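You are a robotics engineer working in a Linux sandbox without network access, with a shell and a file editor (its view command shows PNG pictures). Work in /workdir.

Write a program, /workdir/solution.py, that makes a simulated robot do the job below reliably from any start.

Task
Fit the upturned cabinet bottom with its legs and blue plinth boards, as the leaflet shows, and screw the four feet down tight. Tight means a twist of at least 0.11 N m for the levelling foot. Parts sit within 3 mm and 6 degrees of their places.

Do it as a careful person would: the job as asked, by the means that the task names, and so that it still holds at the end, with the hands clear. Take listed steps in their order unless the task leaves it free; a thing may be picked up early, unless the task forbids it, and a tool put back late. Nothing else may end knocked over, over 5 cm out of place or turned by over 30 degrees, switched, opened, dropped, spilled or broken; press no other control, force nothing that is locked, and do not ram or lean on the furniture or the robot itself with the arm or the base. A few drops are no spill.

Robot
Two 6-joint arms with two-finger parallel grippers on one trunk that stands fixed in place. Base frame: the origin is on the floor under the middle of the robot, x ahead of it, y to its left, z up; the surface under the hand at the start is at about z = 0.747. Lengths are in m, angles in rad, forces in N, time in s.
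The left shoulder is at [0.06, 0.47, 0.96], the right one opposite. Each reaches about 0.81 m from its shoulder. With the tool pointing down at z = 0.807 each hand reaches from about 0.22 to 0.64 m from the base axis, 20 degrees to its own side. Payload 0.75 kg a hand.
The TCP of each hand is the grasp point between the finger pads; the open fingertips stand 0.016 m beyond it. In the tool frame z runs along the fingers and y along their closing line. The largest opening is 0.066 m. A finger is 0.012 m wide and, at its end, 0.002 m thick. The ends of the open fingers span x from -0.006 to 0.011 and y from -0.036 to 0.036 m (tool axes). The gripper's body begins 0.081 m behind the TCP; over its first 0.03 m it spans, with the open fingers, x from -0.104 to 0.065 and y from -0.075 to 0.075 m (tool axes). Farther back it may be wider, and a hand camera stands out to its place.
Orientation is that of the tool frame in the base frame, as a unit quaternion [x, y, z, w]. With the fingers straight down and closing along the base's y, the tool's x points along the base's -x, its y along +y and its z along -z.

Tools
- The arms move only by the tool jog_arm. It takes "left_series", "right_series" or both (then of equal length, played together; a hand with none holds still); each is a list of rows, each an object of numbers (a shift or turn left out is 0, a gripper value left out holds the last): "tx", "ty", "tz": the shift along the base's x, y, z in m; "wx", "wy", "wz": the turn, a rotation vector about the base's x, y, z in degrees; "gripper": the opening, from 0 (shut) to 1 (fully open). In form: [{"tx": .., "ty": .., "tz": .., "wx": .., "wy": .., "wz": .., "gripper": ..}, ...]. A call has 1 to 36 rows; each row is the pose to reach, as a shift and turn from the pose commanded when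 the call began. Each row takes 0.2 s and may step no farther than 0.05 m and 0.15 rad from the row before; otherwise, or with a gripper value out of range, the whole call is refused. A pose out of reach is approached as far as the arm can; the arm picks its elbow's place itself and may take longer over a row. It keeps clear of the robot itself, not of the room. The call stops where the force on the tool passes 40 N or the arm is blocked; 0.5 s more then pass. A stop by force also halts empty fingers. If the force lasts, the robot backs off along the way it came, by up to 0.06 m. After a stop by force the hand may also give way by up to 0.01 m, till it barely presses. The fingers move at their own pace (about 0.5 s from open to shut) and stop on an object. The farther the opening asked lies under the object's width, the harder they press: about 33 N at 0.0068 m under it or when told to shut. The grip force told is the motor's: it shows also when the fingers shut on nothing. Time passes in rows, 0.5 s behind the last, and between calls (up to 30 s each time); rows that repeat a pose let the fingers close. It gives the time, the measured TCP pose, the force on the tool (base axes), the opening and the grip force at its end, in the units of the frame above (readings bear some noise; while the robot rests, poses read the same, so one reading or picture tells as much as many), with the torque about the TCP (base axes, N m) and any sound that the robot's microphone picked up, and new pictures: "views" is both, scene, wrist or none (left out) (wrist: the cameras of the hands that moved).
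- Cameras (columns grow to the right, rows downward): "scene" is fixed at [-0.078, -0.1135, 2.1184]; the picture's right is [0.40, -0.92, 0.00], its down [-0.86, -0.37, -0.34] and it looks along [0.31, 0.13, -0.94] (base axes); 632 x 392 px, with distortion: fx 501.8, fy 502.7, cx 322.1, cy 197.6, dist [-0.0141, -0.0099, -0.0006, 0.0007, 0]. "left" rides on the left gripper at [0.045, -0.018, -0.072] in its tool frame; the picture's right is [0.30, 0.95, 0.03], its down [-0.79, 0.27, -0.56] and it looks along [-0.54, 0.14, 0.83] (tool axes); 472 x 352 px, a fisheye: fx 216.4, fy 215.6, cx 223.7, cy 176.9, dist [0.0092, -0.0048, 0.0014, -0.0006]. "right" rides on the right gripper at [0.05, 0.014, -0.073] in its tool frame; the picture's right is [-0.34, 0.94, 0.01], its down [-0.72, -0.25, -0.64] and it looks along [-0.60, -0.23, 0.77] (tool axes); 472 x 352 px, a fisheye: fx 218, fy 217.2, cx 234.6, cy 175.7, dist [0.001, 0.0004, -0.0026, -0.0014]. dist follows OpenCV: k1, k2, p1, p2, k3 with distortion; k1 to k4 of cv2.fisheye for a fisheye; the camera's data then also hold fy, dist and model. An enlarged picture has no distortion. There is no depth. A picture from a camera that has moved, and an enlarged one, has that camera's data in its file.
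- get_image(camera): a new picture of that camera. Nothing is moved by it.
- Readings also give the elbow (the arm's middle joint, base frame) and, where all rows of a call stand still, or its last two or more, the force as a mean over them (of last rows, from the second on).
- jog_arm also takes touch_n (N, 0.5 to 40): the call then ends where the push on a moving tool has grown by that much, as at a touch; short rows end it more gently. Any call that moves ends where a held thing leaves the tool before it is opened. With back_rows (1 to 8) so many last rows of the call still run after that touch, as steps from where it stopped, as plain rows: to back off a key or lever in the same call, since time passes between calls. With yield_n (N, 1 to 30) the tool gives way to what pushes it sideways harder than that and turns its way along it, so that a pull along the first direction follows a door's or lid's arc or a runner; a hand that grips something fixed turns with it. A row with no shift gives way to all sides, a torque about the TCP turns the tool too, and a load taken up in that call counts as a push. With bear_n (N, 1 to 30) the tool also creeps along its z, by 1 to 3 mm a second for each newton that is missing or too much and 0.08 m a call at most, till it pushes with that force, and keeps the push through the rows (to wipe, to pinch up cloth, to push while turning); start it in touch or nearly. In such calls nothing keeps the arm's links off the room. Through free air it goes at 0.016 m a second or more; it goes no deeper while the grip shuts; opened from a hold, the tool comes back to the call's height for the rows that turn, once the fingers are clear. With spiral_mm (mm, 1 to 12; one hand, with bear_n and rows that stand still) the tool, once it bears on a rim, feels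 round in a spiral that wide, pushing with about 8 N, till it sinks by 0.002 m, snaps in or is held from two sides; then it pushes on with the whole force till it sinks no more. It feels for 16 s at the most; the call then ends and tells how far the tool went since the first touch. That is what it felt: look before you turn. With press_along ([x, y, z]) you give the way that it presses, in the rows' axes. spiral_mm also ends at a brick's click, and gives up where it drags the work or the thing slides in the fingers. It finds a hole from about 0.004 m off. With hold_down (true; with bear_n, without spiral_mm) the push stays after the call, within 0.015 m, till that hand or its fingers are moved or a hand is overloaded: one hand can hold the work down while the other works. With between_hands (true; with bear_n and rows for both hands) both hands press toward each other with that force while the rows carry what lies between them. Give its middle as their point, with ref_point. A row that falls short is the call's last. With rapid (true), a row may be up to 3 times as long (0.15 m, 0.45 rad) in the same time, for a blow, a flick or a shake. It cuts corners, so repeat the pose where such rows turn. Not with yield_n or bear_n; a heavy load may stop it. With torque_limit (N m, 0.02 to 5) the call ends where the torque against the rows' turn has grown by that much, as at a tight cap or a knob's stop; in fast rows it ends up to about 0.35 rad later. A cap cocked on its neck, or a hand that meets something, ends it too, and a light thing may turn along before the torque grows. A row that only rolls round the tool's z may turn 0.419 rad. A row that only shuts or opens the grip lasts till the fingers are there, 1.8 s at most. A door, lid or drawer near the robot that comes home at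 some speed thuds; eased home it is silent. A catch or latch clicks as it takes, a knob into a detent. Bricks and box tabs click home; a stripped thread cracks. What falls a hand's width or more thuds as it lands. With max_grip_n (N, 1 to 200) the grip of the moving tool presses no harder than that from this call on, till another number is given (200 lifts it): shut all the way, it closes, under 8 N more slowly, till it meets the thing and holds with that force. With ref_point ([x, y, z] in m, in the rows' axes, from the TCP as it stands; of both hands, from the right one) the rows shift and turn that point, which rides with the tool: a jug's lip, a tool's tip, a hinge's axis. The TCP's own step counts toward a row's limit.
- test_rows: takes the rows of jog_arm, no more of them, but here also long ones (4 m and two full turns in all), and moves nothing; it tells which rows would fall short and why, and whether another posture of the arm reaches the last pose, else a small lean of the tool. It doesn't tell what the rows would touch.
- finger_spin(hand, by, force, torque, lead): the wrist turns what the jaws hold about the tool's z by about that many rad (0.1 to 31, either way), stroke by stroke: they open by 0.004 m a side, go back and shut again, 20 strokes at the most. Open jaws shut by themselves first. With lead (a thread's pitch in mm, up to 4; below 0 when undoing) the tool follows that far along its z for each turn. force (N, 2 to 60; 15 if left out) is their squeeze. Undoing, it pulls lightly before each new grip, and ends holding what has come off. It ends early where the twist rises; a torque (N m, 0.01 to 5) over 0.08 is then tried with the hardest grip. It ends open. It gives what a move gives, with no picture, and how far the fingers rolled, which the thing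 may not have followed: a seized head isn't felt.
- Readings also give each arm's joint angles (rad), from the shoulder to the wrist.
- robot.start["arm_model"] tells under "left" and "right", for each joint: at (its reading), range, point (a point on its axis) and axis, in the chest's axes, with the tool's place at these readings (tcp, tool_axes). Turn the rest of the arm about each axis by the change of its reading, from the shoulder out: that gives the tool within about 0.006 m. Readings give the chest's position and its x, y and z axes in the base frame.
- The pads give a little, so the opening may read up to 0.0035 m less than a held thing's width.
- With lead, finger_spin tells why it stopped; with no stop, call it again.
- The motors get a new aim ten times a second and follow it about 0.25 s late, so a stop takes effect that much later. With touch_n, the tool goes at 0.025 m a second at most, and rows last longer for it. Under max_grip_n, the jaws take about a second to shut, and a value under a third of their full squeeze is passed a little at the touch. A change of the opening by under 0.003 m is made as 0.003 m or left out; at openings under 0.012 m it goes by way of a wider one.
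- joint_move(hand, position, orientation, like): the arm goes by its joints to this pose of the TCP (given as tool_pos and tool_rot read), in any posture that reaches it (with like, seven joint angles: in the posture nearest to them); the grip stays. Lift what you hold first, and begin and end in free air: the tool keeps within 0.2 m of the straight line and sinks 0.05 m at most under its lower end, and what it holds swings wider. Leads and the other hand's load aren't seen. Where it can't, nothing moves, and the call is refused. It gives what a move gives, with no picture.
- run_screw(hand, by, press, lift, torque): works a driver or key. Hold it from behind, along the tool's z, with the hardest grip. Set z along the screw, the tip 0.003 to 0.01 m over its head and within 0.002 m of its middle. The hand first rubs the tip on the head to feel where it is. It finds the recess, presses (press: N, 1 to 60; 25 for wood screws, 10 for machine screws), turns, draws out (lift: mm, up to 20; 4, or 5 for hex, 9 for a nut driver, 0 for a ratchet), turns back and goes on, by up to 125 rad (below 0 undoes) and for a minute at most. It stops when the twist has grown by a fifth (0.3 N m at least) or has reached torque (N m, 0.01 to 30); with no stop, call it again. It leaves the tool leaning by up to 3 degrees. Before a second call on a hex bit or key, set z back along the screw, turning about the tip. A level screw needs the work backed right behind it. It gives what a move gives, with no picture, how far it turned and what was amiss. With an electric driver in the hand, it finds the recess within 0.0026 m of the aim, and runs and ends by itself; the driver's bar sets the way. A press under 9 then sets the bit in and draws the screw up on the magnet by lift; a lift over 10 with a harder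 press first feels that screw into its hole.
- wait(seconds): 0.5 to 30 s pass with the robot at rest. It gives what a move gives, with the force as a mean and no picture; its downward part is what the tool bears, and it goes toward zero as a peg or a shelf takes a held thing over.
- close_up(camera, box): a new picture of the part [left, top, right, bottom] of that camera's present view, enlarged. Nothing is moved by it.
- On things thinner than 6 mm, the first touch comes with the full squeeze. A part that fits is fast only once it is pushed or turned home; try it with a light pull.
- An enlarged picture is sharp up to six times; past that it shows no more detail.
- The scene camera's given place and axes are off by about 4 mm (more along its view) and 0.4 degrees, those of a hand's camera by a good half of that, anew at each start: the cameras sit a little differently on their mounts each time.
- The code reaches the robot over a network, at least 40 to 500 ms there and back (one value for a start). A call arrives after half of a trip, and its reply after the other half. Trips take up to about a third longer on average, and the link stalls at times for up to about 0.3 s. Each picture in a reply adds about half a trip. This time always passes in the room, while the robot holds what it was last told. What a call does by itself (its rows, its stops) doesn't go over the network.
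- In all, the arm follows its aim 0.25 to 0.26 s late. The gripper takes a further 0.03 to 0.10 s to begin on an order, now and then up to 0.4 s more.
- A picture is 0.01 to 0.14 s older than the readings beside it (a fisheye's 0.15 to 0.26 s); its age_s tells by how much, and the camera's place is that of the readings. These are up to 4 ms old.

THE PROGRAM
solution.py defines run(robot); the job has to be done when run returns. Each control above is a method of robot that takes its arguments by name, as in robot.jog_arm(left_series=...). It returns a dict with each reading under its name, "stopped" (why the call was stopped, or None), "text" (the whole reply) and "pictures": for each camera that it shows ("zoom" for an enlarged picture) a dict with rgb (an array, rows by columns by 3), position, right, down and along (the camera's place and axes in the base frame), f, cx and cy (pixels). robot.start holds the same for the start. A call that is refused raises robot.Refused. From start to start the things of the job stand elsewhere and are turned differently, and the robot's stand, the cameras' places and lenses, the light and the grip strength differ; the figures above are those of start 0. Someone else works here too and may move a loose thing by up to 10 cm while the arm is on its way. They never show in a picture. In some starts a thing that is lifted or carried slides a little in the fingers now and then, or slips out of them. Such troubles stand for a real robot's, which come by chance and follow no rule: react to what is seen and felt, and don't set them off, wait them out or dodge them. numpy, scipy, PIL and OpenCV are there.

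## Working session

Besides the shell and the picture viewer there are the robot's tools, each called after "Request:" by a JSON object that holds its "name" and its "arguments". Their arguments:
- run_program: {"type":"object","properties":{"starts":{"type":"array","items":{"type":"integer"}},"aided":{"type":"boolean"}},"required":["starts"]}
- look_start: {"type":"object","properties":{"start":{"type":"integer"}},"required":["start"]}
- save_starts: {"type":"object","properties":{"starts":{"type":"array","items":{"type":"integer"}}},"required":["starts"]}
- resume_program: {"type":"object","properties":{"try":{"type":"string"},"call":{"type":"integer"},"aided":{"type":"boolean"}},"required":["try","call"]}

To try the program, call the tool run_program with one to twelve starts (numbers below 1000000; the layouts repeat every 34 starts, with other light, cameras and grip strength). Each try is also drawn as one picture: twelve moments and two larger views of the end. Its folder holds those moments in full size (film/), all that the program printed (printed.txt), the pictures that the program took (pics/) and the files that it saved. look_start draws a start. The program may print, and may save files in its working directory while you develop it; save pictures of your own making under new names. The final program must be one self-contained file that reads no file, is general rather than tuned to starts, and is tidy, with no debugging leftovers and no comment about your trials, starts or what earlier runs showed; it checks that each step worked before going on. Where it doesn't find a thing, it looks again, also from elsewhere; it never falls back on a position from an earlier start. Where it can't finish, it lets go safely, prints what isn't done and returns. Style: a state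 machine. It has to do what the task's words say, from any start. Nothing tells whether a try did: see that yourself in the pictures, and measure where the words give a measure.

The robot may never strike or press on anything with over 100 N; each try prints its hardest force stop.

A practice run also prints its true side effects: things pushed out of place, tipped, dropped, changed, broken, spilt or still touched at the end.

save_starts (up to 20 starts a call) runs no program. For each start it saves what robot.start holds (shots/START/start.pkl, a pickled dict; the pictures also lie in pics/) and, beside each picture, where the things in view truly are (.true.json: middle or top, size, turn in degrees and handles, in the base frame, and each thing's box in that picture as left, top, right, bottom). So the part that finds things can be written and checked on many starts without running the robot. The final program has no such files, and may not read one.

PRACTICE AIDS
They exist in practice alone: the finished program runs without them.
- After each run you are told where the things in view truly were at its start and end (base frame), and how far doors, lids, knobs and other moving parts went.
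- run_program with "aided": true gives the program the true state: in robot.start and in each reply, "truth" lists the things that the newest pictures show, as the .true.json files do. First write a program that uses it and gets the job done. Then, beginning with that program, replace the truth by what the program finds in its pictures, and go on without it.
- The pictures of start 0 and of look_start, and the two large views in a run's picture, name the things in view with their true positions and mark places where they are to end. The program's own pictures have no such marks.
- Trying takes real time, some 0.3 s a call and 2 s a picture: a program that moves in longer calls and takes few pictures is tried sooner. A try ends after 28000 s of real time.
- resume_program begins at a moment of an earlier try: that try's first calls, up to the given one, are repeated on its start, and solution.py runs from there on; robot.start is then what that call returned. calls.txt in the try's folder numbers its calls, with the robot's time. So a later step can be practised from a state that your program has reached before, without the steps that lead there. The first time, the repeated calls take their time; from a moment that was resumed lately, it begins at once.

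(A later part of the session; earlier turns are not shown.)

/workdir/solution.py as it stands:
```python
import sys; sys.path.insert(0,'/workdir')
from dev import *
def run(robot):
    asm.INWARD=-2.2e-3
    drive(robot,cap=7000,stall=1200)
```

```bash
cd /workdir; cat dev.py; cat off.py; cat sm.py; cat tt.py; cat tmp/ed.py
```

```text
import sys; sys.path.insert(0,'/workdir')
import devlog,pickle,time,traceback
asm=devlog.build(); globals().update({k:v for k,v in asm.__dict__.items() if not k.startswith('__')})
from PIL import Image
np.set_printoptions(precision=2,suppress=True,linewidth=200)
exec(open('/workdir/dv.py').read().split('np.set_printoptions')[1].split('\n',1)[1])
U=np.array([1e3]*3+[57.3]*3)
def _slim(v):
    d=dict(v.__dict__); d.pop('maps',None); d.pop('tone',None); d.pop('paints',None); return d
def _fat(v,d):
    v.__dict__.update(d); v.tone=cv2.GaussianBlur(v.rgb.astype(np.float32),(0,0),0.7)
View.__getstate__=_slim; View.__setstate__=_fat
def _slimkit(k):
    d=dict(k.__dict__); d['_templates']={}; d['_grasps']={}; return d
Kit.__getstate__=_slimkit
# ---- tracing
LOG=[]
def say(*a):
    LOG.append(' '.join(str(x) for x in a)); open('trace.txt','a').write(LOG[-1]+'\n')
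def f1(v): return '['+' '.join('%.1f'%x for x in v)+']'
class G: j=None; R=None; k=0; snaps=True
_search=asm.search
def search_(shape,T,views,spread,others=Solids(),*a,**k):
    f=_search(shape,T,views,spread,others,*a,**k); j=G.j
    if j is None: return f
    name=next((n for n,s in j.kit.shapes.items() if s is shape),'work'); piv=at(T,shape.middle) if name!='work' else j.arm.T[:3,3]
    say('     see',name,'%.2f'%f.score,f.count,f1(gap(T,f.T,piv)*U),'#%d'%G.R.n); G.k+=1
    if G.snaps and name!='panel': Image.fromarray(overlay(views[-1],[(shape,f.T,(0,255,0) if name=='work' else (255,0,0))],z=2,others=others)).save('s%03d_%d_%s.jpg'%(G.R.n,G.k,name),quality=80)
    return f
asm.search=search_
def wrap_(cls,name,show):
    f=getattr(cls,name)
    def g(self,*a,**k):
        r=f(self,*a,**k)
        if G.j is not None: show(self,r,*a,**k)
        return r
    g.__name__=name; setattr(cls,name,g)
def extra(r): return ' | '.join(l for l in r['text'].split('\n') if not l.startswith(('left_','right_','chest','truth','clock','stops so far')) and 'joints allow' not in l)[:250]
def _jog(a,r,*x,**k):
    if r['stopped'] or extra(r): say('     !! #%d'%G.R.n,extra(r)[:150])
wrap_(Arm,'jog',_jog)
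wrap_(Arm,'grip',lambda a,r,w,**k:say('    grip %.1f -> %.1f'%(w*1e3,a.width*1e3),'F',f1(a.force),f1(gap(G.j.part.T@G.j.move.grasp,a.T)*U) if w==0 and a.held is None else ''))
def _off(j,goal): return f1(np.kron(np.eye(2),j.kit.P[:3,:3].T)@j.offset(goal)*U)
wrap_(Job,'hover',lambda j,r,goal,h,tries=0:say('    hover %.1f'%(h*1e3),_off(j,goal),'F',f1(j.arm.force),'#%d'%G.R.n))
wrap_(Job,'sight_opening',lambda j,r,v:say('    opening',f1(np.kron(np.eye(2),j.kit.P[:3,:3].T)@gap(j.move.goal,r[0],at(j.move.goal,j.leads.mean(0)))*U),'pinch %.1f'%(r[1]*1e3)))
wrap_(Job,'ease_in',lambda j,r,goal,end,room:say('    eased',end,'%.1f'%(room*1e3),_off(j,goal),'F',f1(j.arm.force)))
wrap_(Job,'press',lambda j,r,goal,force,step,stop=0:say('    press %.0f to %.1f'%(force,stop*1e3),_off(j,goal),'F',f1(j.arm.force),'load %.1f #%d'%(j.arm.load,G.R.n)))
wrap_(Arm,'wind',lambda a,r,poses,*x,**k:say('    wind %d rows, turned before %.0f'%(len(poses),G.j.slot.turned/DEG),'left',f1(gap(poses[-1],a.T)*U),'F',f1(a.force),'M',r[a.side+'_torque'],'w%.1f'%(a.width*1e3),'h %.1f'%(G.j.offset(G.j.move.goal)[2]*1e3)))
wrap_(Arm,'_absorb',lambda a,r,reply:a.posture[3]<0.25 and say('     !! elbow %.2f'%a.posture[3]))
wrap_(Arm,'gauge',lambda a,r:say('    gauge',a.side,r,f1(gap(a.told_mount,a.calibration.mount)*U)))
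wrap_(Job,'centre',lambda j,r:say('    centred',_off(j,j.move.goal),'F',f1(j.arm.force)))
def _find(s,r,w):
    tr=[t for t in (G.R.truth or []) if t['name'] in KIND]; o=[]
    for p in r:
        c=s.kit.middle(p); o.append('%s %.1f (%d,%d,%d) t%.0f'%(p.kind,p.evidence,*(c*1e3),np.arccos(min(1,p.T[2,2]))/DEG))
    say('    found',{k:v for k,v in w.items() if v},'; '.join(o))
wrap_(Scout,'find',_find)
def _measure(j,r):
    kit=j.kit; say('    MEAS',' '.join('%s%s(%.1f,%.1f,%.1f)%s'%(''.join(x[0] for x in s.name.split()[:-1]),s.name.split()[-1][0].upper(),*(kit.misfit(s,f.T)[:3]@kit.P[:3,:3]*1e3),('' if f.score>.5 else 's%.2f'%f.score)+('G%.1f'%(kit.off_grooves(r,s)*1e3) if s.kind=='short' else '')) for s,f in r.items() if s.kind not in('socket','leg')))
wrap_(Job,'measure',_measure)
_ft=asm.fit_together
def ft_(*a):
    j,G.j=G.j,None
    if j is not None: pickle.dump((j,a,G.R.truth),open('meas%d.pkl'%G.R.n,'wb'))
    r=_ft(*a); G.j=j; return r
asm.fit_together=ft_
def true_offsets(j,truth):
    if not truth: return ''
    kit=j.kit; got={}
    for t in truth:
        kind=KIND.get(t['name'])
        if not kind: continue
        c=np.array(t['centre']); mid=lambda s:at(kit.homes(s)[0],kit.shapes[kind].middle)
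        s=min((s for s in kit.slots if s.kind==kind),key=lambda s:norm(mid(s)-c))
        if norm(mid(s)-c)<0.04: got[s]=(at(inv(kit.P),mid(s)),at(inv(kit.P),c),t['tilt'])
    ref=[v for s,v in got.items() if s.kind=='socket']
    if len(ref)<3: return 'few sockets'
    a=np.array([v[0] for v in ref]); b=np.array([v[1] for v in ref]); A=(a-a.mean(0))@[1,1j,0]; B=(b-b.mean(0))@[1,1j,0]; w=(B*A.conj()).sum()/(abs(A)**2).sum()
    o=[]
    for s in kit.slots:
        if s in got and s.kind not in('socket','leg'):
            m,c,t=got[s]; d=((c-b.mean(0))@[1,1j,0])/w-(m-a.mean(0))@[1,1j,0]
            o.append('%s%s(%.1f,%.1f,%.1f)%s'%(''.join(x[0] for x in s.name.split()[:-1]),s.name.split()[-1][0].upper(),d.real*1e3,d.imag*1e3,((c-b.mean(0))-(m-a.mean(0)))[2]*1e3,'t%d'%t if t else ''))
    return ' '.join(o)
def drive(robot,ck=None,until=None,patch=None,cap=4200,stall=700):
    t0=time.time()
    if ck:
        devlog.Logged.real=robot; R,j,name=pickle.load(open('/workdir/runs/'+ck,'rb')); state=getattr(j,name,None)
    else:
        R=devlog.Logged(robot); j=Job(R); state=j.gauge
    for a in j.arms.values(): a.__dict__.setdefault('first_posture',[0.9,0.3,0.,1.2,0.,1.7,0.]); a.__dict__.setdefault('posture',list(a.first_posture))
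    j.__dict__.setdefault('hunts',0); G.j,G.R=j,R; counts={}; mark=(-1,0)
    if patch: state=patch(j) or state
    try:
        while state:
            name=state.__name__; counts[name]=counts.get(name,0)+1
            if name in('choose','enter','inspect','review'): pickle.dump((R,j,name),open('ck%d.pkl'%R.n,'wb'))
            info=''
            if name=='approach':
                m=j.move; lean=lambda T:np.arccos(min(1,-(T@m.grasp)[2,2]))/DEG
                info='%s %s cost %.1f final %s lean %.0f/%.0f at %s'%(j.slot.name,m.arm.side,m.cost,m.final,lean(j.part.T),lean(m.goal),f1(j.kit.middle(j.part)*1e3))
            say('%s #%d t=%.0f real=%.0f'%(name.upper(),R.n,j.arm.clock,time.time()-t0),info)
            if until and until(j,name): break
            nd=sum(s.done for s in j.kit.slots)
            if nd!=mark[0]: mark=(nd,time.time())
            if time.time()-t0>cap or time.time()-mark[1]>stall*(1+(nd>11)): print('DEV ABORT',name,R.n); break
            state=state()
            if name=='review' or (name=='verify' and j.slot.kind=='foot'): say('    TRUE',true_offsets(j,R.truth))
            if name=='verify': say('    misfit',f1(j.kit.misfit(j.slot,j.part.T)*U),j.slot.done)
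    except Exception: traceback.print_exc(file=sys.stdout)
    print(sum(s.done for s in j.kit.slots),'done; reviews',j.reviews,'real %.0f'%(time.time()-t0),true_offsets(j,R.truth) if j.reviews else '')
    R.save(); return j
def oldpatch(j):
    old=j.kit; kit=j.kit=Kit(); kit.settle(old.P,old.k); kit.loose=old.loose
    for a,b in zip(kit.slots,old.slots):
        a.done=b.done
        if b is j.slot: j.slot=a
    for a in j.arms.values():
        a.told_mount=a.calibration.mount; a.aim=a.chain.angles(a.reading)
    j.arm.jog(np.zeros((1,6)))
    return j.enter

def watch(robot,kinds=('leg','long','short','foot','socket')):
    """after each jog: note true changes of the fitted parts"""
    last={}
    def show(a,r,*x,**k):
        tr=robot.get_image(camera=a.side).get('truth') or []; j=G.j; o=[]
        for t in tr:
            kind=KIND.get(t['name'])
            if kind not in kinds: continue
            c=np.array(t['centre']); s=min((s for s in j.kit.slots if s.kind==kind),key=lambda s:norm((at(j.kit.homes(s)[0],j.kit.shapes[kind].middle)-c)[:2]))
            if norm((at(j.kit.homes(s)[0],j.kit.shapes[kind].middle)-c))>0.03: continue
            nm=''.join(w[0] for w in s.name.split()[:-1])+kind[:2].upper()
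            v=(*np.rint(c*1e3).astype(int),int(t['yaw']%90) if kind!='foot' else 0,t['tilt'])
            if last.get(nm)!=v: o.append('%s %d,%d,%d y%d t%d'%(nm,*v))
            last[nm]=v
        if o: say('      TRUE #%d'%G.R.n,'; '.join(o))
    wrap_(Arm,'jog',show)

_bs=asm.bore_shows
def bs_(kit,T,views,others):
    v=_bs(kit,T,views,others)
    if G.j is not None and v and T[2,2]<.9: say('     bore %.2f'%v)
    return v
asm.bore_shows=bs_
def odd(robot,kinds=('socket','leg','long','foot'),**kw):
    """only handles the most awkward part, up to its entering"""
    S={}
    def until(j,name):
        kit=j.kit
        if name=='choose' and not S:
            tr=[t for t in robot.get_image(camera='scene')['truth'] if KIND.get(t['name']) in kinds]
            t=max(tr,key=lambda t:(t['tilt']>12)*(1000-100*kinds.index(KIND[t['name']]))+(KIND[t['name']]==kinds[0])*t['centre'][0]+t['tilt']/100); S['k']=KIND[t['name']]; c=np.array(t['centre'])
            print('odd',S['k'],t['tilt'],f1(c*1e3))
            order=['socket','leg','long','short','foot']
            for p in [p for p in kit.loose if p.kind==S['k'] and norm(kit.middle(p)-c)>0.04]:
                kit.slots.remove([s for s in kit.slots if s.kind==S['k']][0]); kit.shapes['x']=kit.shapes[p.kind]; p.kind='x'
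            kit.slots.sort(key=lambda s:s.kind!=S['k'])
            miss=Kit.missing
            def m2(self):
                l=self.loose; self.loose=[p for p in l if p.kind!='x']; r=miss(self); self.loose=l; return r
            Kit.missing=m2
            so=Kit.slot_of; Kit.slot_of=lambda self,p:(p.kind=='x') or so(self,p)
            if S['k'] in('leg','long','foot','socket'):
                while sum(s.kind==S['k'] for s in kit.slots)>1: kit.slots.remove([s for s in kit.slots if s.kind==S['k']][0])
        if name=='enter':
            print('held',[(t['name'],t['tilt']) for t in G.R.truth if norm(np.array(t['centre'])-at(j.arm.carried,j.shape.middle))<0.03]); return True
    return drive(robot,until=until,**kw)
import sys,os; sys.path.insert(0,'/workdir'); os.chdir('/workdir/tmp')
from dev import *
def openrun(run,ck):
    R,j,name=pickle.load(open('/workdir/runs/%s/ck%d.pkl'%(run,ck),'rb')); return j
_logs={}
def log(run):
    if run not in _logs: _logs[run]={n:(name,k,r) for f in sorted(glob.glob('/workdir/runs/%s/log*.pkl'%run)) for n,name,k,r in pickle.load(open(f,'rb'))}
    return _logs[run]
def views_at(j,run,n):
    L=log(run); ns=[n]
    while L[ns[0]-1][0]!='jog_arm': ns.insert(0,ns[0]-1)
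    a=j.arm=j.arms[L[n][1]['camera']]; a._absorb(L[ns[0]-1][2])
    vs=[a._view(list(L[i][2]['pictures'].values())[0]) for i in ns]
    return vs
import re,glob
def cks(run): return sorted(int(re.findall(r'ck(\d+)',f)[0]) for f in glob.glob('/workdir/runs/%s/ck*.pkl'%run))
def at_call(run,n):
    j=openrun(run,max(c for c in cks(run) if c<=n)); return j,views_at(j,run,n)
def oldjob(s):
    """survey of an old run, with the present code"""
    d=sorted(glob.glob('/workdir/runs/01[789]_start%d/job.pkl'%s))[-1]; old=load(d)
    class Fake: start=load('/workdir/shots/%d/start.pkl'%(s%34))
    j=Job(Fake); j.kit.settle(old.kit.P,old.kit.k); j.views=old.views; j.surveys=9; j.hunts=99; j.sightings=old.sightings
    for k,a in j.arms.items():
        c=old.arms[k].calibration; a.calibration.mount,a.calibration.state,a.calibration.spread=c.mount,c.state,c.spread
    c=d.replace('job','loose2')
    if os.path.exists(c) and not os.environ.get('FRESH'): j.kit.loose,j.kit.obstacles=load(c)
    else: j.kit.obstacles=find_leaflet(j.kit,j.views); j.scan(j.views); pickle.dump((j.kit.loose,j.kit.obstacles),open(c,'wb'))
    for p in j.kit.loose: p.inspected=True
    return j
import sys,glob,re
C=dict(LIFT_OUT='O',APPROACH='a',GRASP='g',CARRY='c',ENTER='E',BACK_OUT='B',SEAT='S',SCREW='w',SET_DOWN='D',VERIFY='V',INSPECT='I',SURVEY='Y',STOW='T',SLIPPED='!',REVIEW='R',CENTRE='',SHOVE='H',TIP='X')
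for p in sys.argv[1:]:
  for d in sorted(glob.glob('/workdir/runs/%s*'%p)):
    out=[];cur=None
    for l in open(d+'/trace.txt'):
        w=l.split()
        if w[0]=='APPROACH':
            m=re.match(r'APPROACH #(\d+) t=\d+ real=\d+ (.*) (left|right) cost \S+ final (\w+) lean (\d+)/(\d+)',l)
            name=''.join(x[0] for x in m[2].split()[:-1])+m[2].split()[-1][0].upper()
            if name!=cur: cur=name; out.append(' %s#%s:'%(name,m[1]))
            out.append('l' if m[3]=='left' else 'r')
        elif w[0] in C: out.append(C[w[0]])
        elif 'force on the tool' in l: out.append('F')
        elif 'reach' in l: out.append('^')
        elif '!!' in l and 'torque' not in l: out.append('?')
    s=''.join(out)
    s=re.sub(r'((l|r)gw)\1+',lambda m:'(%sw%d)'%(m[2],len(m[0])//3),s).replace('gcESV','.')
    print(d.split('/')[-1],s)
import sys,re,glob
d=glob.glob('/workdir/runs/%s*'%sys.argv[1])[0] if '_' in sys.argv[1] else None
a,b=map(int,sys.argv[2:4]); n=0
for l in open(d+'/trace.txt'):
    m=re.search(r'#(\d+)',l)
    if m: n=int(m[1])
    if a<=n<=b: print(re.sub(r' t=\d+ real=\d+','',l.strip())[:160])
def sub(f,a,b,n=1):
    f='/workdir/'+f; s=open(f).read(); assert s.count(a)>=1,(f,a); open(f,'w').write(s.replace(a,b) if n==0 else s.replace(a,b,n))
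def between(f,a,b,new):
    f='/workdir/'+f; s=open(f).read(); i=s.index(a); k=s.index(b,i+1) if b else len(s); open(f,'w').write(s[:i]+new+s[k:])
```

```bash
cd /workdir; python sm.py 040; python tt.py 040_start23 840 975
```

```text
040_start18 Y flS#21:l. frS#53:l. nlS#87:l. nrS#118:l. flL#152:l. frL#190:l. nlL#227:rgcDl. nrL#285:rr. flB#325:l.lgSVlgSV nlB#397:l. lsB#431:rgcDl.lgSV rsB#528:r. flF#578:rgcDlgcEwlgw frF#653:rgcDlgcEwlgwl(lw2) nlF#773:rgcDlgcEwlgw nrF#842:rgcEwlgw flF#895:(lw4)V frF#952:lgw^l(lw6)V nlF#1082:(lw4)V nrF#1137:(lw4)VR flF#1210:lgVR
040_start19 Y flS#22:lgcESBESBESBEBESBEBEBEBETcDl. frS#208:l. nlS#236:lgcEBEBESV nrS#284:l. flL#314:l. frL#344:l. nlL#379:l. nrL#410:l. flB#444:lgc?IlIl. nlB#503:l. lsB#538:rgcDl. rsB#608:rgcDl. flF#675:lgcEwlgw frF#723:lgcEwlgw nlF#770:lgcEwlgw nrF#818:rgcDlgcEwlgw flF#892:(lw3)V frF#934:(lw3)V nlF#975:(lw3)V nrF#1014:(lw3)VR flF#1074:lgVlgV nlF#1104:lgVR lsB#1138:lgVR
040_start23 Y flS#21:l.lglgSV frS#87:r. nlS#123:lgcEBESV nrS#170:rgr. flL#216:l. frL#252:r. nlL#290:rgcDl. nrL#345:rrg^rgcDIr. flB#423:l. nlB#461:l. lsB#499:rgcDl. rsB#574:r.rgSVrgSV flF#661:rgcDlgcEwlgw frF#738:rgcEw(rw3) nlF#830:rgcDlgcEwlgw nrF#902:rgcEBEBEBEBETcDTcDIrgcEwrIrI?YIIYIIIIYIIYIIIIYIIYIIIIYIIYIIII
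040_start50 Y flS#21:ll. frS#58:lgcEBESV nlS#105:l. nrS#134:llglgcEBESV flL#188:l. frL#225:lgcEBEBEBESV nlL#304:rgcDl. nrL#365:rgcEBESV flB#419:l. nlB#457:l. lsB#488:rgcDl. rsB#556:rgcEBEBEBETcDrgcEBEBETcDlgcETcDlgcETcDl. flF#810:lgcEwlgw frF#860:rgcEw(lw4) nlF#952:rgcDlgcEBEBEw(lw2) nrF#1073:rgcEw(lw3) flF#1150:(lw3)V frF#1195:(lw9)V nlF#1314:(lw3)V nrF#1352:(lw7)VR lsB#1463:lgO?cIYlgOcDIIIYIIIIIYIIIYIIIIIYIIIYIIIIIYIIIYIIIII
CARRY #841
see foot 0.68 162 [-0.4 0.2 -0.0 -1.4 0.6 -2.8] #845
see work 0.76 273 [-2.9 1.1 -0.8 0.0 0.2 0.1] #845
SET_DOWN #845
hover 15.0 [-0.1 0.3 15.8 0.1 0.0 -0.1] F [-0.7 -0.7 1.4] #847
press 2 to -8.0 [-1.2 0.5 3.7 0.2 0.3 0.3] F [-3.5 -5.4 5.3] load 2.9 #851
RELEASE #851
grip 51.3 -> 51.0 F [-0.5 -0.8 0.0]
CHOOSE #854
APPROACH #854 near left foot left cost -0.4 final True lean 1/0 at [321.7 7.1 780.9]
see foot 0.73 180 [3.6 1.6 -3.7 -0.1 -0.3 -3.2] #859
see foot 0.77 181 [0.1 -0.0 2.4 0.4 -0.4 -3.2] #861
GRASP #861
grip 0.0 -> 40.2 F [-4.6 8.8 3.0] [-0.8 2.2 -2.6 0.8 0.3 -0.1]
CARRY #864
see foot 0.72 161 [1.0 0.8 0.2 0.4 -0.0 -3.6] #868
see work 0.53 1502 [1.7 -1.0 -1.1 -0.2 0.3 0.4] #868
see work 0.50 1640 [1.0 0.1 -1.4 -0.4 -0.1 -0.4] #868
ENTER #868
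hover 30.2 [-2.6 -0.8 30.9 -0.1 0.6 -0.3] F [1.0 -1.7 2.2] #869
see foot 0.77 160 [0.1 -0.1 -0.0 -0.3 0.2 -3.3] #871
see work 0.55 1573 [0.1 0.4 0.4 0.1 0.0 0.1] #871
see work 0.55 1567 [0.3 0.3 0.9 0.2 0.3 0.1] #871
opening [-0.5 -0.2 0.0 0.0 0.0 0.0] pinch -0.0
hover 22.2 [-1.0 1.8 23.3 -0.0 0.0 0.1] F [0.8 -2.1 3.6] #872
see foot 0.72 159 [-0.0 0.0 -0.1 0.2 -0.1 -3.7] #874
see work 0.52 1485 [-0.1 -0.5 0.1 -0.1 0.0 -0.1] #874
see work 0.52 1480 [0.3 -0.5 0.3 -0.1 0.2 -0.1] #874
hover 18.7 [0.2 1.0 18.5 -0.1 0.1 0.1] F [1.2 -1.9 2.4] #876
press 4 to 9.2 [0.1 -0.7 14.7 -0.0 -0.1 0.1] F [1.1 -1.2 7.7] load 5.0 #879
hover 19.2 [0.1 0.2 19.7 -0.0 0.0 0.2] F [1.1 -1.7 2.3] #881
press 4 to 7.7 [-0.3 -0.3 9.6 0.2 -0.0 -0.0] F [-3.6 3.5 8.2] load 4.9 #885
CENTRE #885
centred [-0.8 -0.5 9.6 0.2 -0.0 -0.0] F [-3.6 3.5 8.2]
SCREW #885
wind 11 rows, turned before 0 left [0.5 -0.0 0.3 0.0 -0.5 0.3] F [7.1 -7.0 2.7] M [0.06, 0.07, 0.07] w40.2 h 9.2
RELEASE #886
grip 51.3 -> 51.0 F [-2.4 2.8 0.1]
CHOOSE #889
APPROACH #889 near left foot left cost 0.0 final True lean 0/0 at [426.5 126.0 862.1]
see work 0.51 809 [-2.2 0.6 1.3 0.1 0.1 -0.5] #892
see work 0.54 809 [-2.4 1.3 0.9 -0.2 -0.1 -0.9] #892
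see foot 0.76 178 [3.0 -0.4 -0.8 -0.1 -0.2 -3.1] #893
see foot 0.74 180 [0.1 0.0 0.4 -0.0 -0.4 -3.0] #895
GRASP #895
grip 0.0 -> 40.2 F [2.2 -1.5 4.2] [-0.1 -0.2 1.2 0.0 -0.3 0.1]
CENTRE #897
centred [-0.3 -1.8 8.7 -1.3 0.0 0.1] F [2.2 -1.5 4.2]
SCREW #897
wind 41 rows, turned before 88 left [1.3 2.1 1.2 0.1 0.2 0.4] F [-5.5 5.3 -1.4] M [-0.05, -0.18, 0.12] w40.5 h 7.2
RELEASE #899
grip 51.3 -> 51.3 F [0.6 0.0 -0.3]
CHOOSE #902
APPROACH #902 near right foot right cost 1.4 final True lean 7/7 at [559.1 -328.2 776.5]
see foot 0.77 176 [0.1 2.8 -4.0 -0.9 1.3 4.0] #907
see foot 0.75 177 [-1.8 -0.5 1.9 -0.2 0.2 3.8] #909
see foot 0.76 182 [1.5 0.0 2.0 0.0 -0.1 3.8] #911
GRASP #911
grip 0.0 -> 40.8 F [-1.8 -1.3 5.4] [0.1 1.1 0.1 0.0 -0.0 0.4]
CARRY #913
see foot 0.71 157 [0.3 0.4 0.0 0.6 -2.0 3.9] #917
see work 0.57 902 [-4.2 -0.1 0.3 -0.0 0.0 -0.8] #917
see work 0.58 899 [-4.3 -0.2 0.4 -0.0 -0.1 -0.8] #917
ENTER #917
hover 30.2 [-6.3 1.8 29.6 0.6 0.3 -0.2] F [-7.7 -10.3 -1.6] #918
see foot 0.75 155 [0.1 0.0 -0.2 -0.2 0.5 3.8] #920
see work 0.58 934 [0.3 -0.1 0.1 0.0 -0.1 -0.2] #920
opening [-0.4 1.1 0.0 0.0 0.0 0.0] pinch -0.0
hover 22.2 [2.0 -0.7 26.2 -0.5 -0.3 -0.1] F [0.0 0.8 1.8] #921
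see foot 0.71 157 [-0.1 -0.0 0.4 0.2 -1.0 4.0] #923
see work 0.56 893 [-0.9 0.1 0.7 -0.0 -0.1 0.2] #923
see work 0.55 898 [-1.0 0.2 0.8 -0.1 -0.2 0.2] #923
hover 18.7 [0.0 -0.1 20.0 -0.3 -0.2 -0.1] F [2.0 1.7 1.9] #924
press 4 to 9.2 [0.5 -3.4 14.1 -0.4 -0.3 -0.3] F [6.4 8.3 9.8] load 4.5 #928
hover 18.6 [-0.5 -0.5 19.6 0.0 0.1 0.0] F [2.2 2.0 2.8] #930
press 4 to 7.1 [0.3 -0.2 14.3 -0.1 -0.0 -0.0] F [-1.7 -2.7 5.7] load 4.7 #933
BACK_OUT #933
ENTER #935
hover 30.2 [-1.8 5.9 16.5 0.8 0.9 0.5] F [0.1 1.3 -1.1] #936
see foot 0.80 156 [0.1 0.0 -0.3 -0.3 0.8 3.8] #938
see work 0.63 857 [2.9 -0.1 0.5 0.1 -0.4 0.3] #938
opening [-0.5 -0.5 0.0 0.0 0.0 0.0] pinch -0.0
hover 22.2 [0.9 -3.6 29.9 -0.8 -0.7 -0.6] F [1.4 2.0 1.1] #939
see foot 0.72 158 [-0.1 -0.1 0.2 0.0 -0.4 3.8] #941
see work 0.67 937 [-1.3 0.1 -0.0 0.1 -0.0 0.4] #941
hover 18.7 [0.4 -0.7 18.7 -0.2 -0.1 -0.2] F [2.5 3.2 2.2] #943
press 4 to 9.2 [-1.1 0.3 14.3 0.2 0.2 -0.1] F [-4.4 -7.3 0.3] load 4.5 #946
hover 18.8 [-0.4 -0.3 18.4 -0.2 0.0 -0.3] F [3.4 3.1 1.0] #950
press 4 to 7.3 [0.0 0.8 14.1 -0.0 -0.2 0.4] F [4.6 7.8 9.6] load 4.8 #953
BACK_OUT #953
ENTER #955
hover 30.2 [2.3 9.7 28.0 0.3 0.2 0.5] F [0.1 1.9 4.6] #956
see foot 0.74 161 [-1.2 -0.3 0.1 -3.3 11.2 7.4] #958
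see work 0.34 859 [0.9 2.4 -0.2 0.2 -0.2 0.3] #958
see work 0.37 898 [6.3 2.6 -0.2 0.3 -0.3 1.4] #958
see work 0.40 904 [6.4 5.4 0.3 0.0 -0.1 1.5] #958
opening [0.0 0.0 0.0 0.0 0.0 0.0] pinch -0.0
hover 22.2 [-0.7 -6.6 19.6 -0.2 -0.8 -0.5] F [3.4 6.1 1.4] #959
see foot 0.74 162 [-0.2 -0.2 -0.3 -1.2 3.3 8.2] #961
see work 0.56 818 [2.7 -0.0 0.9 0.1 -0.2 0.5] #961
see work 0.57 815 [2.9 -0.4 0.5 0.3 -0.0 0.6] #961
hover 18.7 [-4.3 -4.2 19.2 -0.2 0.4 -0.2] F [-0.5 -2.2 4.1] #963
press 4 to 9.2 [-4.0 -4.2 9.1 -0.2 0.5 -0.3] F [0.9 -3.3 8.5] load 2.1 #968
hover 13.6 [0.4 -0.5 11.4 -0.4 -0.3 0.0] F [3.6 4.0 2.4] #971
press 5 to 2.1 [-0.5 0.5 8.6 0.0 0.1 0.0] F [-0.9 -3.1 6.1] load 5.4 #974
BACK_OUT #974
```

```bash
cd /workdir; grep -l spiral runs/*/calls.txt | head; grep -h spiral runs/*/calls.txt | cut -c1-300 | head -10; ls runs | tr '\n' ' '; df -h /workdir | tail -1
```

```text
003_start6 005_start6 006_start6 007_start17 007_start20 007_start30 008_start15 008_start25 008_start8 009_start8 010_start8 011_start25 012_start25 013_start25 014_start25 015_start25 016_start25 017_start0 017_start1 017_start2 018_start10 018_start13 018_start14 018_start21 018_start22 018_start24 018_start29 018_start31 018_start49 018_start51 018_start54 018_start64 019_start0 019_start21 019_start25 019_start54 020_start0 021_start0 022_start0 023_start0 024_start0 025_start0 026_start0 027_start3 027_start4 027_start5 027_start7 028_start3 028_start4 028_start5 028_start7 029_start7 030_start7 031_start35 031_start48 031_start56 031_start88 032_start44 032_start48 032_start65 032_start83 033_start13 033_start2 033_start24 033_start44 033_start49 033_start58 033_start64 033_start83 034_start35 034_start48 034_start56 034_start58 036_start102 036_start103 036_start112 036_start70 037_start117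 037_start43 037_start45 037_start47 037_start55 037_start67 037_start98 037_start99 038_start47 039_start12 039_start16 040_start18 040_start19 040_start23 040_start50 /dev/vda        252G   16G   66G  19% /
```

```bash
cd /workdir; python tt.py 040_start19 22 135 | grep -v "see work"
```

```text
see panel 0.80 306 [2.2 0.1 0.2 0.1 -0.3 0.0] #22
found {'long': 2, 'short': 2, 'leg': 4, 'socket': 4, 'foot': 4} long 5.8 (334,480,793) t1; long 5.4 (365,574,792) t0; short 7.5 (344,-140,796) t0; foot 9.0 (367
CHOOSE #22
APPROACH #22 far left socket left cost 0.0 final True lean 1/0 at [419.0 380.4 776.7]
see socket 0.75 203 [1.0 0.6 1.3 0.3 -0.2 -0.6] #26
see socket 0.55 189 [-0.3 0.2 0.5 0.3 0.2 0.0] #26
see socket 0.71 206 [-0.9 0.2 1.1 0.2 0.6 -0.1] #28
see socket 0.58 189 [0.6 -0.3 -0.7 -0.1 -1.3 0.2] #28
GRASP #28
grip 0.0 -> 32.0 F [-1.9 0.0 5.6] [-0.0 1.1 -1.5 -0.2 0.1 -0.2]
CARRY #30
see socket 0.72 182 [0.2 0.5 -0.3 0.2 -1.5 0.1] #34
see panel 0.75 70 [0.3 0.9 1.5 -0.1 -0.1 -0.0] #34
ENTER #34
hover 17.8 [0.3 1.5 16.6 0.0 0.1 0.1] F [0.3 -1.2 3.1] #35
see socket 0.66 183 [-0.3 -0.0 0.2 0.1 0.5 -0.1] #37
see panel 0.84 58 [-0.1 1.2 1.8 -0.1 -0.0 0.1] #37
opening [-0.0 0.0 -0.0 0.0 0.0 0.0] pinch -0.0
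hover 14.3 [-1.0 0.2 14.4 0.3 0.0 0.0] F [1.4 -1.3 1.4] #38
press 8 to 2.8 [1.1 0.1 2.8 -0.0 -0.1 0.0] F [3.0 -0.3 11.4] load 7.9 #45
SEAT #45
press 22 to 0.0 [1.0 0.2 2.0 -0.1 -0.1 0.0] F [-1.9 0.9 22.2] load 23.5 #48
see socket 0.73 183 [-0.5 -0.2 0.7 -0.1 -0.4 0.1] #50
see panel 0.97 51 [0.8 1.7 1.0 0.0 -0.1 0.0] #50
press 30 to 0.0 [1.0 0.8 2.5 0.2 0.0 -0.0] F [-5.3 2.9 28.2] load 30.8 #51
see socket 0.72 183 [0.0 -0.0 0.1 -0.1 -0.7 0.1] #53
see panel 0.97 51 [0.7 1.8 1.0 0.0 -0.1 0.1] #53
BACK_OUT #53
ENTER #55
hover 17.8 [-0.6 -0.3 19.4 -0.1 -0.1 0.1] F [1.3 -1.7 1.3] #56
see socket 0.66 183 [0.0 -0.0 0.0 -0.1 -0.1 -0.0] #58
see panel 0.66 60 [0.5 1.7 0.8 0.0 -0.0 0.1] #58
opening [-0.0 0.0 -0.0 0.0 0.0 0.0] pinch -0.0
hover 14.3 [2.2 2.5 13.5 0.4 -0.2 -0.1] F [-2.0 0.9 0.5] #62
press 9 to 2.8 [0.7 0.8 3.4 0.4 -0.3 -0.1] F [-6.5 4.9 13.2] load 9.6 #69
SEAT #69
press 22 to 0.0 [0.5 0.7 2.6 0.5 -0.2 0.1] F [-5.6 3.4 24.6] load 23.4 #71
see socket 0.70 182 [0.0 -0.0 0.2 0.0 -1.0 0.1] #73
see panel 0.96 53 [0.9 1.3 0.9 0.0 -0.1 0.0] #73
press 30 to 0.0 [0.5 0.4 2.6 0.1 -0.1 0.2] F [-9.4 4.7 28.9] load 30.7 #74
see socket 0.69 182 [0.1 0.0 0.1 -0.0 -0.7 -0.1] #76
see panel 0.96 52 [1.0 1.4 0.9 0.0 -0.1 0.0] #76
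BACK_OUT #76
ENTER #78
hover 17.8 [-1.7 -0.7 17.1 -0.1 0.3 -0.0] F [0.0 -0.2 3.2] #79
see socket 0.67 170 [0.4 0.2 -0.4 0.1 -0.8 -0.1] #81
see panel 0.66 56 [0.7 1.3 0.7 0.0 -0.1 0.1] #81
opening [-0.0 0.0 -0.0 0.0 0.0 0.0] pinch -0.0
hover 14.3 [-0.0 -1.1 14.7 -0.1 0.2 -0.1] F [0.4 -1.8 1.9] #82
press 10 to 2.8 [0.6 0.9 2.8 0.2 -0.2 -0.0] F [1.3 -2.0 13.5] load 6.3 #88
SEAT #88
press 22 to 0.0 [0.2 0.4 2.2 0.2 -0.1 -0.0] F [0.2 -1.6 23.7] load 23.5 #91
see socket 0.72 181 [-0.4 -0.2 0.6 0.0 -0.7 0.0] #93
see panel 0.96 53 [1.1 1.4 1.0 0.0 -0.1 -0.0] #93
press 30 to 0.0 [0.0 0.5 2.7 -0.5 0.0 0.0] F [-6.1 2.3 27.3] load 30.7 #94
see socket 0.73 172 [0.0 0.0 -0.0 -0.1 -0.1 -0.0] #96
see panel 0.97 52 [1.2 1.3 1.0 0.0 -0.1 -0.0] #96
BACK_OUT #96
ENTER #98
hover 17.8 [-0.4 -0.9 17.5 -0.2 0.1 -0.2] F [0.4 -1.2 2.1] #99
see socket 0.70 172 [0.1 -0.0 -0.0 -0.1 -0.2 -0.1] #101
see panel 0.71 51 [0.5 1.7 0.8 0.0 -0.0 0.1] #101
opening [-0.0 0.0 -0.0 0.0 0.0 0.0] pinch -0.0
hover 14.3 [0.2 2.5 12.8 0.4 -0.1 0.1] F [-1.6 -0.4 2.3] #105
press 11 to 2.8 [-0.2 -0.8 12.4 -0.2 -0.0 0.1] F [-2.3 0.9 14.1] load 12.6 #108
BACK_OUT #108
ENTER #110
hover 17.8 [-1.4 -0.8 18.8 -0.2 0.1 -0.0] F [2.2 -1.2 2.2] #111
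see socket 0.69 174 [-0.0 -0.0 0.0 -0.1 0.0 -0.0] #113
see panel 0.81 57 [0.1 1.2 1.8 -0.1 -0.0 0.1] #113
opening [-0.0 0.0 -0.0 0.0 0.0 0.0] pinch -0.0
hover 14.3 [0.2 -1.0 14.5 -0.1 0.2 -0.1] F [0.5 -1.6 1.9] #114
press 12 to 2.8 [1.5 0.9 3.1 0.4 -0.3 -0.1] F [0.2 1.6 15.3] load 13.3 #123
SEAT #123
press 22 to 0.0 [1.3 1.0 2.7 0.4 -0.3 -0.1] F [-2.0 1.7 22.4] load 23.5 #125
see socket 0.70 173 [0.0 0.0 0.2 -0.1 -0.9 0.0] #127
see panel 0.93 55 [1.1 1.4 1.0 -0.0 -0.1 0.1] #127
press 30 to 0.0 [1.2 0.8 2.4 0.3 -0.0 -0.0] F [-6.0 3.8 26.4] load 30.4 #128
see socket 0.76 171 [0.0 -0.0 0.2 -0.1 -0.9 -0.0] #130
see panel 0.93 57 [1.1 1.6 1.1 -0.0 -0.1 0.1] #130
BACK_OUT #130
ENTER #132
hover 17.8 [-1.0 -0.3 17.6 -0.5 0.3 -0.1] F [1.4 -1.3 1.7] #133
see socket 0.73 171 [0.1 0.0 -0.1 -0.0 -0.2 -0.1] #135
see panel 0.86 77 [-0.2 1.0 1.7 -0.0 0.0 0.2] #135
opening [-0.0 0.0 -0.0 0.0 0.0 0.0] pinch -0.0
```

```bash
cd /workdir; sed -n 950,958p runs/040_start23/calls.txt | cut -c1-250; grep -rl "spiral" --include=*.py . | head; grep -rl "bear_n" --include=*.py . | head; ls runs/003_start6 runs/005_start6 | head -40
```

```text
950 1677.7 s jog_arm
951 1678.7 s jog_arm
952 1679.7 s jog_arm
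953 1680.7 s jog_arm
954 1681.8 s jog_arm
955 1683.0 s jog_arm
956 1685.3 s jog_arm
957 1685.3 s get_image
958 1685.5 s close_up
./runs/009_start8/solution.py
./tmp/s1.py
./runs/011_start25/asm_src.py
./runs/009_start8/solution.py
./runs/012_start25/asm_src.py
runs/003_start6:
calls.txt
film.png
printed.txt
solution.py

runs/005_start6:
calls.txt
film.png
log.pkl
printed.txt
solution.py
```

```bash
cd /workdir; cat src/d_kin.py
```

```text
# ---------------------------------------------------------------- the arms' kinematics

class Chain:
    """One arm. Its angles are heading, shoulder lift, elbow bend, forearm roll, wrist bend and spin."""

    SOFTNESS = np.array([3.2, 3.2, 2.4, 14, 9.5, 14]) * 1e-3

    def __init__(self, model, chest):
        points = np.array(model['point']) + chest
        self.shoulder = points[1]
        self.upper = norm(points[3] - points[1])
        self.fore = norm(points[5] - points[3])
        self.hand = norm(np.array(model['tcp']) + chest - points[5])
        self.reach = self.upper + self.fore - 7 * MM
        self.low = np.array([-2.6, 0.17, 0.0, -1.9, 0.3, -2.95])
        self.high = np.array([2.6, 2.6, 2.6, 1.9, 2.1, 2.95])

    def wrist(self, T):
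        return T[..., :3, 3] - self.hand * T[..., :3, 2]

    def angles(self, T, spare=1e-6):
        """Inverse kinematics with the elbow up; a pose out of reach gets the arm all but stretched."""
        w = self.wrist(T) - self.shoulder
        a, b = self.upper, self.fore
        d = np.clip(norm(w), 0.05, a + b - spare)
        head = heading(w)
        bend = np.arccos((d * d - a * a - b * b) / (2 * a * b))
        lift = np.arctan2(w[..., 2], norm(w[..., :2])) + np.arctan2(b * np.sin(bend), a + b * np.cos(bend))
        forearm = rot(head[..., None] * Z) @ rot((bend - lift)[..., None] * Y)
        M = np.swapaxes(forearm, -1, -2) @ T[..., :3, :3]
        pitch = np.arccos(np.clip(M[..., 0, 2], -1, 1))
        roll = np.arctan2(M[..., 1, 2], -M[..., 2, 2])
        spin = np.arctan2(M[..., 0, 1], -M[..., 0, 0])
        return np.stack([head, lift, bend, roll, pitch, spin], -1)

    def links(self, q):
        """The frames at the six joints, their axes, and the tool's pose."""
        q = np.asarray(q, float)
        frames, axes = [], []
        T = shift(self.shoulder)
        for i, (length, axis) in enumerate(((0, Z), (0, -Y), (self.upper, Y), (self.fore, X), (0, Y), (0, X))):
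            T = T @ shift(length * X) @ turn(q[..., i, None] * axis)
            frames.append(T)
            axes.append(T[..., :3, :3] @ axis)
        return np.stack(frames, -3), np.stack(axes, -2), T @ shift(self.hand * X) @ turn(np.pi / 2 * Y)

    def tool(self, q):
        return self.links(q)[2]

    def sag(self, q):
        """How far the arm's own weight pulls each joint from its command."""
        frames, axes, T = self.links(q)
        joints = frames[..., :3, 3]
        masses = ((0.8, 1, (joints[..., 1, :] + joints[..., 2, :]) / 2),
                  (0.6, 2, (joints[..., 2, :] + joints[..., 3, :]) / 2),
                  (0.9, 5, at(T, (-0.01, 0, -0.11))))
        torque = sum(mass * (np.arange(6) <= last) * (np.cross(p[..., None, :] - joints, -9.8 * Z) * axes).sum(-1)
                     for mass, last, p in masses)
        return torque * self.SOFTNESS

    def levers(self, T, point):
        """How a point of the tool moves with each joint."""
        frames, axes, T = self.links(self.angles(T))
        return np.cross(axes, at(T, point) - frames[:, :3, 3])

    def slack(self, T):
        """How far, in metres of reach, a pose lies inside what the arm can do."""
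        q = self.angles(T)
        limits = 0.2 * np.minimum(q - self.low, self.high - q)[..., [0, 1, 3, 4, 5]].min(-1)
        wrist = self.wrist(T)
        distance, off_trunk = norm(wrist - self.shoulder), norm(wrist * [1, 0.5, 0]) - 0.17
        return np.min([self.reach - distance, distance - 0.2, off_trunk, limits], 0)


def slide(distance):
    """The covariance of a thing that has slid about so far on level ground."""
    return distance ** 2 * covariance([1, 1, 0.07], [0.27, 0.27, 3.3])


class Calibration:
    """Kalman filter for what lies between an arm's readings and the world that the cameras see.

    The state holds the joints' offsets, the pose of the stand, that of the camera on its
    bracket, and a remainder that only lasts while the arm stays where it is."""

    LASTING = np.r_[0.025, 0.015, 0.015, 0.045, 0.045, 0.04, [7 * MM] * 3, [0.007] * 3, [3 * MM] * 3, [0.004] * 3]
    PASSING = np.array([1.5, 1.5, 2.0, 4.0, 4.0, 5.0]) * 1e-3
    PIVOT = np.array([0.45, 0.1, 0.78])

    def __init__(self, chain, mount):
        self.chain, self.mount, self.prior = chain, mount, np.r_[self.LASTING, self.PASSING]
        self.reset()

    def remount(self, mount):
        self.mount, self.prior[12:15] = mount, 0.4 * MM
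        self.reset()

    def reset(self):
        self.state = np.zeros(24)
        self.spread = np.diag(self.prior ** 2)

    def tool(self, reading, state=None):
        x = self.state if state is None else state
        q = self.chain.angles(reading)
        T = self.chain.tool(q + x[..., :6] + x[..., 18:]) @ inv(self.chain.tool(q)) @ reading
        return nudge(T, x[..., 6:12], self.PIVOT)

    def bracket(self, state=None):
        return nudge(self.mount, (self.state if state is None else state)[..., 12:18])

    def camera(self, reading, state=None):
        return self.tool(reading, state) @ self.bracket(state)

    def reading_for(self, T, rounds=4):
        reading = T
        for _ in range(rounds):
            reading = reading @ inv(self.tool(reading)) @ T
        return reading

    def moved(self, joint_change):
        keep = np.r_[np.ones(18), np.full(6, np.exp(-norm(joint_change) / 0.5 - 0.02))]
        self.state = self.state * keep
        self.spread = self.spread * np.outer(keep, keep)
        self.spread[18:, 18:] += np.diag(self.PASSING ** 2 * (1 - keep[18:] ** 2))

    def loosen(self, distance):
        """Allows for the kit having slid about so far on the table."""
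        self.spread[6:12, 6:12] += slide(distance)

    def slope(self, reading, pivot):
        cameras = self.camera(reading, self.state + 1e-5 * np.eye(24))
        return gap(self.camera(reading), cameras, pivot).T / 1e-5

    def doubt(self, reading, pivot):
        """The covariance of where the camera sees a thing at the pivot."""
        H = self.slope(reading, pivot)
        return H @ self.spread @ H.T

    def update(self, reading, camera, noise, pivot):
        """Takes in a measured pose of the camera; gives the surprise in standard deviations."""
        start = self.state
        for _ in range(3):
            H = self.slope(reading, pivot)
            expected = H @ self.spread @ H.T + noise
            gain = self.spread @ H.T @ np.linalg.inv(expected)
            surprise = gap(self.camera(reading), camera, pivot) + H @ (self.state - start)
            self.state = start + gain @ surprise
        self.spread = (np.eye(24) - gain @ H) @ self.spread
        self.spread = (self.spread + self.spread.T) / 2
        return np.linalg.solve(np.linalg.cholesky(expected), surprise)
```

```bash
cd /workdir; cat runs/009_start8/solution.py | head -60; cat runs/009_start8/printed.txt | cut -c1-400 | head -60; grep -n -B3 -A8 spiral runs/011_start25/asm_src.py | head -50
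```

```text
import sys; sys.path.insert(0,'/workdir')
from ex import *
def run(robot):
    w=setup(robot)
    try:
        devlog.checkpoint(w,w.R.n); print('CHECKPOINT',w.R.n)
        for i,j in ((-1,-1),(1,-1),(-1,1),(1,1)):
            a,goal=put(w,'socket',slot(w,i,j),(0,0,16),np.arange(4)*np.pi/2,(0,np.pi),.05,33.6,.0108)
            press(w,a,goal,bear_n=8,spiral_mm=5)
            press(w,a,goal,rows=10,bear_n=25)
            see(w,a,goal,name='in')
            release(w,a,'socket',goal,.046)
    except Exception: traceback.print_exc(file=sys.stdout)
    w.R.save()
panel 0.9422237608202276 0.9853733641262511 [ 0.43 -0.    0.79] [ 0.02 -0.05 84.12]
   fix 0.91 n=294 [-0.16 12.04  0.    2.22  1.46 -1.66]
   fix 0.93 n=291 [ 1.63  0.73  2.21 -0.04  0.91  0.51]
   fix 0.92 n=299 [ 4.39 -0.09 -0.05  0.14  0.13 -0.12]
left [13.52 -0.56 -0.07 -2.75 52.4  36.31  3.94  1.1   1.29  0.86  0.82 -1.22 -1.4  -1.65 -0.02 -0.31 -1.22  1.28  0.37 -0.38  0.12  1.74 -1.1   1.53]
   fix 0.91 n=306 [-0.57  8.66 10.    2.83 -0.89 -0.11]
   fix 0.91 n=253 [-2.43  2.12 -0.19 -0.19 -0.17  0.18]
   fix 0.91 n=256 [-1.15 -0.89 -0.11 -0.13  0.13  0.06]
right [  6.24   8.84  -5.26  12.38 -32.03   8.    -1.46   1.12   2.79   1.09   0.96  -0.64   0.78   0.12  -0.25  -0.4   -0.75   0.15   0.1    0.01   0.21   0.26   1.18  -0.44]
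CHECKPOINT 23
socket right cost 0.09083248147550596 tilt 0 [0.29 0.04 0.78] call 23
  seen 0.88 [ 2.6   3.01  5.83 -0.35  0.25  0.03]
  settle [-0.2  -0.82 -1.09 -0.4   0.05 -0.04]
  at [-0.11 -0.11 -5.52 -0.14  0.1  -0.01]
  width 38.2 of 33.1 [ 0.35 -0.18  0.99 -0.09 -0.14  0.  ]
   inhand 0.76 n=179 [-0.38  0.27 -0.4  -0.14 -0.78 -0.09] tool frame [ 3.74 -0.17 21.37]
   fix 0.87 n=245 [-1.21 -3.02 -0.52  0.08 -0.08 -0.13]
   part-goal [-1.47 -2.91 31.18  1.02  0.04 -0.12]
  settle [-0.05  0.29 -0.61 -0.13 -0.13 -0.05]
   inhand 0.73 n=178 [ 0.01  0.03 -0.03 -0.02  0.01 -0.08] tool frame [ 4.19  0.1  21.06]
   fix 0.92 n=186 [-0.26 -0.39 -0.29 -0.02 -0.03  0.  ]
   part-goal [ 0.04 -0.52 16.04  0.17  0.02  0.05]
  settle [-1.46 -1.25  2.6  -0.07  0.48  0.02]
  press {'bear_n': 8, 'spiral_mm': 5} -> [-0.99 -0.16  1.4   1.64 -1.73 -0.56] stopped in row 3 (right hand): it sank and bears again, or is held from two sides; the commanded pose is now the measured one clock: 114.1 | right joints allow a turn about the tool's z of: [3.665, -2.269] | the right tool went since the first touch: [-0.0025, -0.0023, -0.0096] | stopped in row 3 (right hand): it sank a
  press {'bear_n': 25} -> [ 1.62  1.53  0.33  2.16 -2.5  -0.4 ] None clock: 116.8 | right joints allow a turn about the tool's z of: [3.665, -2.269]
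   inhand 0.57 n=179 [-0.61 -0.75 -0.59 -0.5   0.67  0.14] tool frame [ 3.59 -0.64 20.47]
   fix 0.91 n=155 [-1.16 -0.85 -0.3  -0.03  0.17 -0.07]
   part-goal [ 1.5   1.38  0.49  1.55 -1.86 -0.63]
   fix 0.63 n=235 [-0.05 -0.13 -1.05  0.02  0.01  0.04]
  after 0.76 [-0.09  0.13  0.21 -0.4   0.33 -0.05]
CHECKPOINT 54
socket left cost 0.5148650373737048 tilt -10 [0.3  0.12 0.78] call 54
  seen 0.77 [-0.41  2.47  1.93 -0.39 -0.51 -0.22]
  settle [-0.12  1.56  0.3   0.35  0.11 -0.09]
  at [ 0.39 -1.73  2.43 -0.46 -0.37 -0.14]
  width 32.2 of 33.1 [ 0.42  0.96  0.22  0.3  -0.31  0.12]
   inhand 0.80 n=172 [-2.05  0.23 -2.35  0.81 -0.19 -0.37] tool frame [ 5.76  0.65 19.74]
   fix 0.78 n=620 [ 1.53 -1.74  1.66  0.06  0.42  0.23]
   part-goal [ 2.29 -4.66 37.34 -0.29  0.94 -0.02]
  settle [-1.06  0.27 -2.75  0.1   0.35 -0.22]
   inhand 0.80 n=163 [-0.09  0.04  0.07  0.11  0.1  -0.  ] tool frame [ 5.43  0.89 20.21]
   fix 0.76 n=561 [ 0.22 -0.4  -0.02  0.01  0.06  0.11]
   part-goal [ 1.36 -0.92 18.39  0.11 -0.21  0.26]
  settle [ 0.43  0.64 -1.44  0.17 -0.24  0.2 ]
  press {'bear_n': 8, 'spiral_mm': 5} -> [10.58 -6.58 11.06 -1.88 -2.08  0.49] None clock: 188.5 | left joints allow a turn about the tool's z of: [2.094, -4.014] | the left tool went since the first touch: [0.0052, -0.0005, 0.0]
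  press {'bear_n': 25} -> [ 12.31 -11.3    9.76  -2.99  -3.07   0.81] None clock: 191.2 | left joints allow a turn about the tool's z of: [2.094, -4.014]
   inhand 0.65 n=164 [-0.28  0.05  0.15 -0.07  0.26  0.06] tool frame [ 5.11  0.9  20.45]
   fix 0.80 n=432 [0.11 0.87 0.8  0.14 0.   0.12]
   part-goal [ 12.48 -10.98  10.47  -2.54  -3.13   0.84]
   fix 0.52 n=441 [ 0.39 -0.64 -0.19 -0.1  -0.04  0.07]
  after 0.13 [-3.93  0.67 -1.87 -0.24 -0.44 -0.16]
CHECKPOINT 89
socket right cost 0.09911216181877393 tilt 0 [ 0.28 -0.12  0.78] call 89
  seen 0.85 [ 2.61  2.03  5.67 -0.26  0.35  0.37]
  settle [ 0.19 -0.37 -0.08 -0.16  0.23  0.05]
  at [ 0.52 -0.23  1.16  0.08 -0.    0.09]
  width 32.2 of 33.1 [ 0.3   1.37  0.37  0.16 -0.08  0.09]
   inhand 0.77 n=173 [ 0.6   0.23 -0.11 -0.33 -0.8  -0.08] tool frame [ 3.13  0.14 22.28]
   fix 0.58 n=547 [-0.63 -0.46 -0.99  0.06  0.09 -0.16]
   part-goal [ 0.37  0.05 30.79  1.01  0.3   0.2 ]
```

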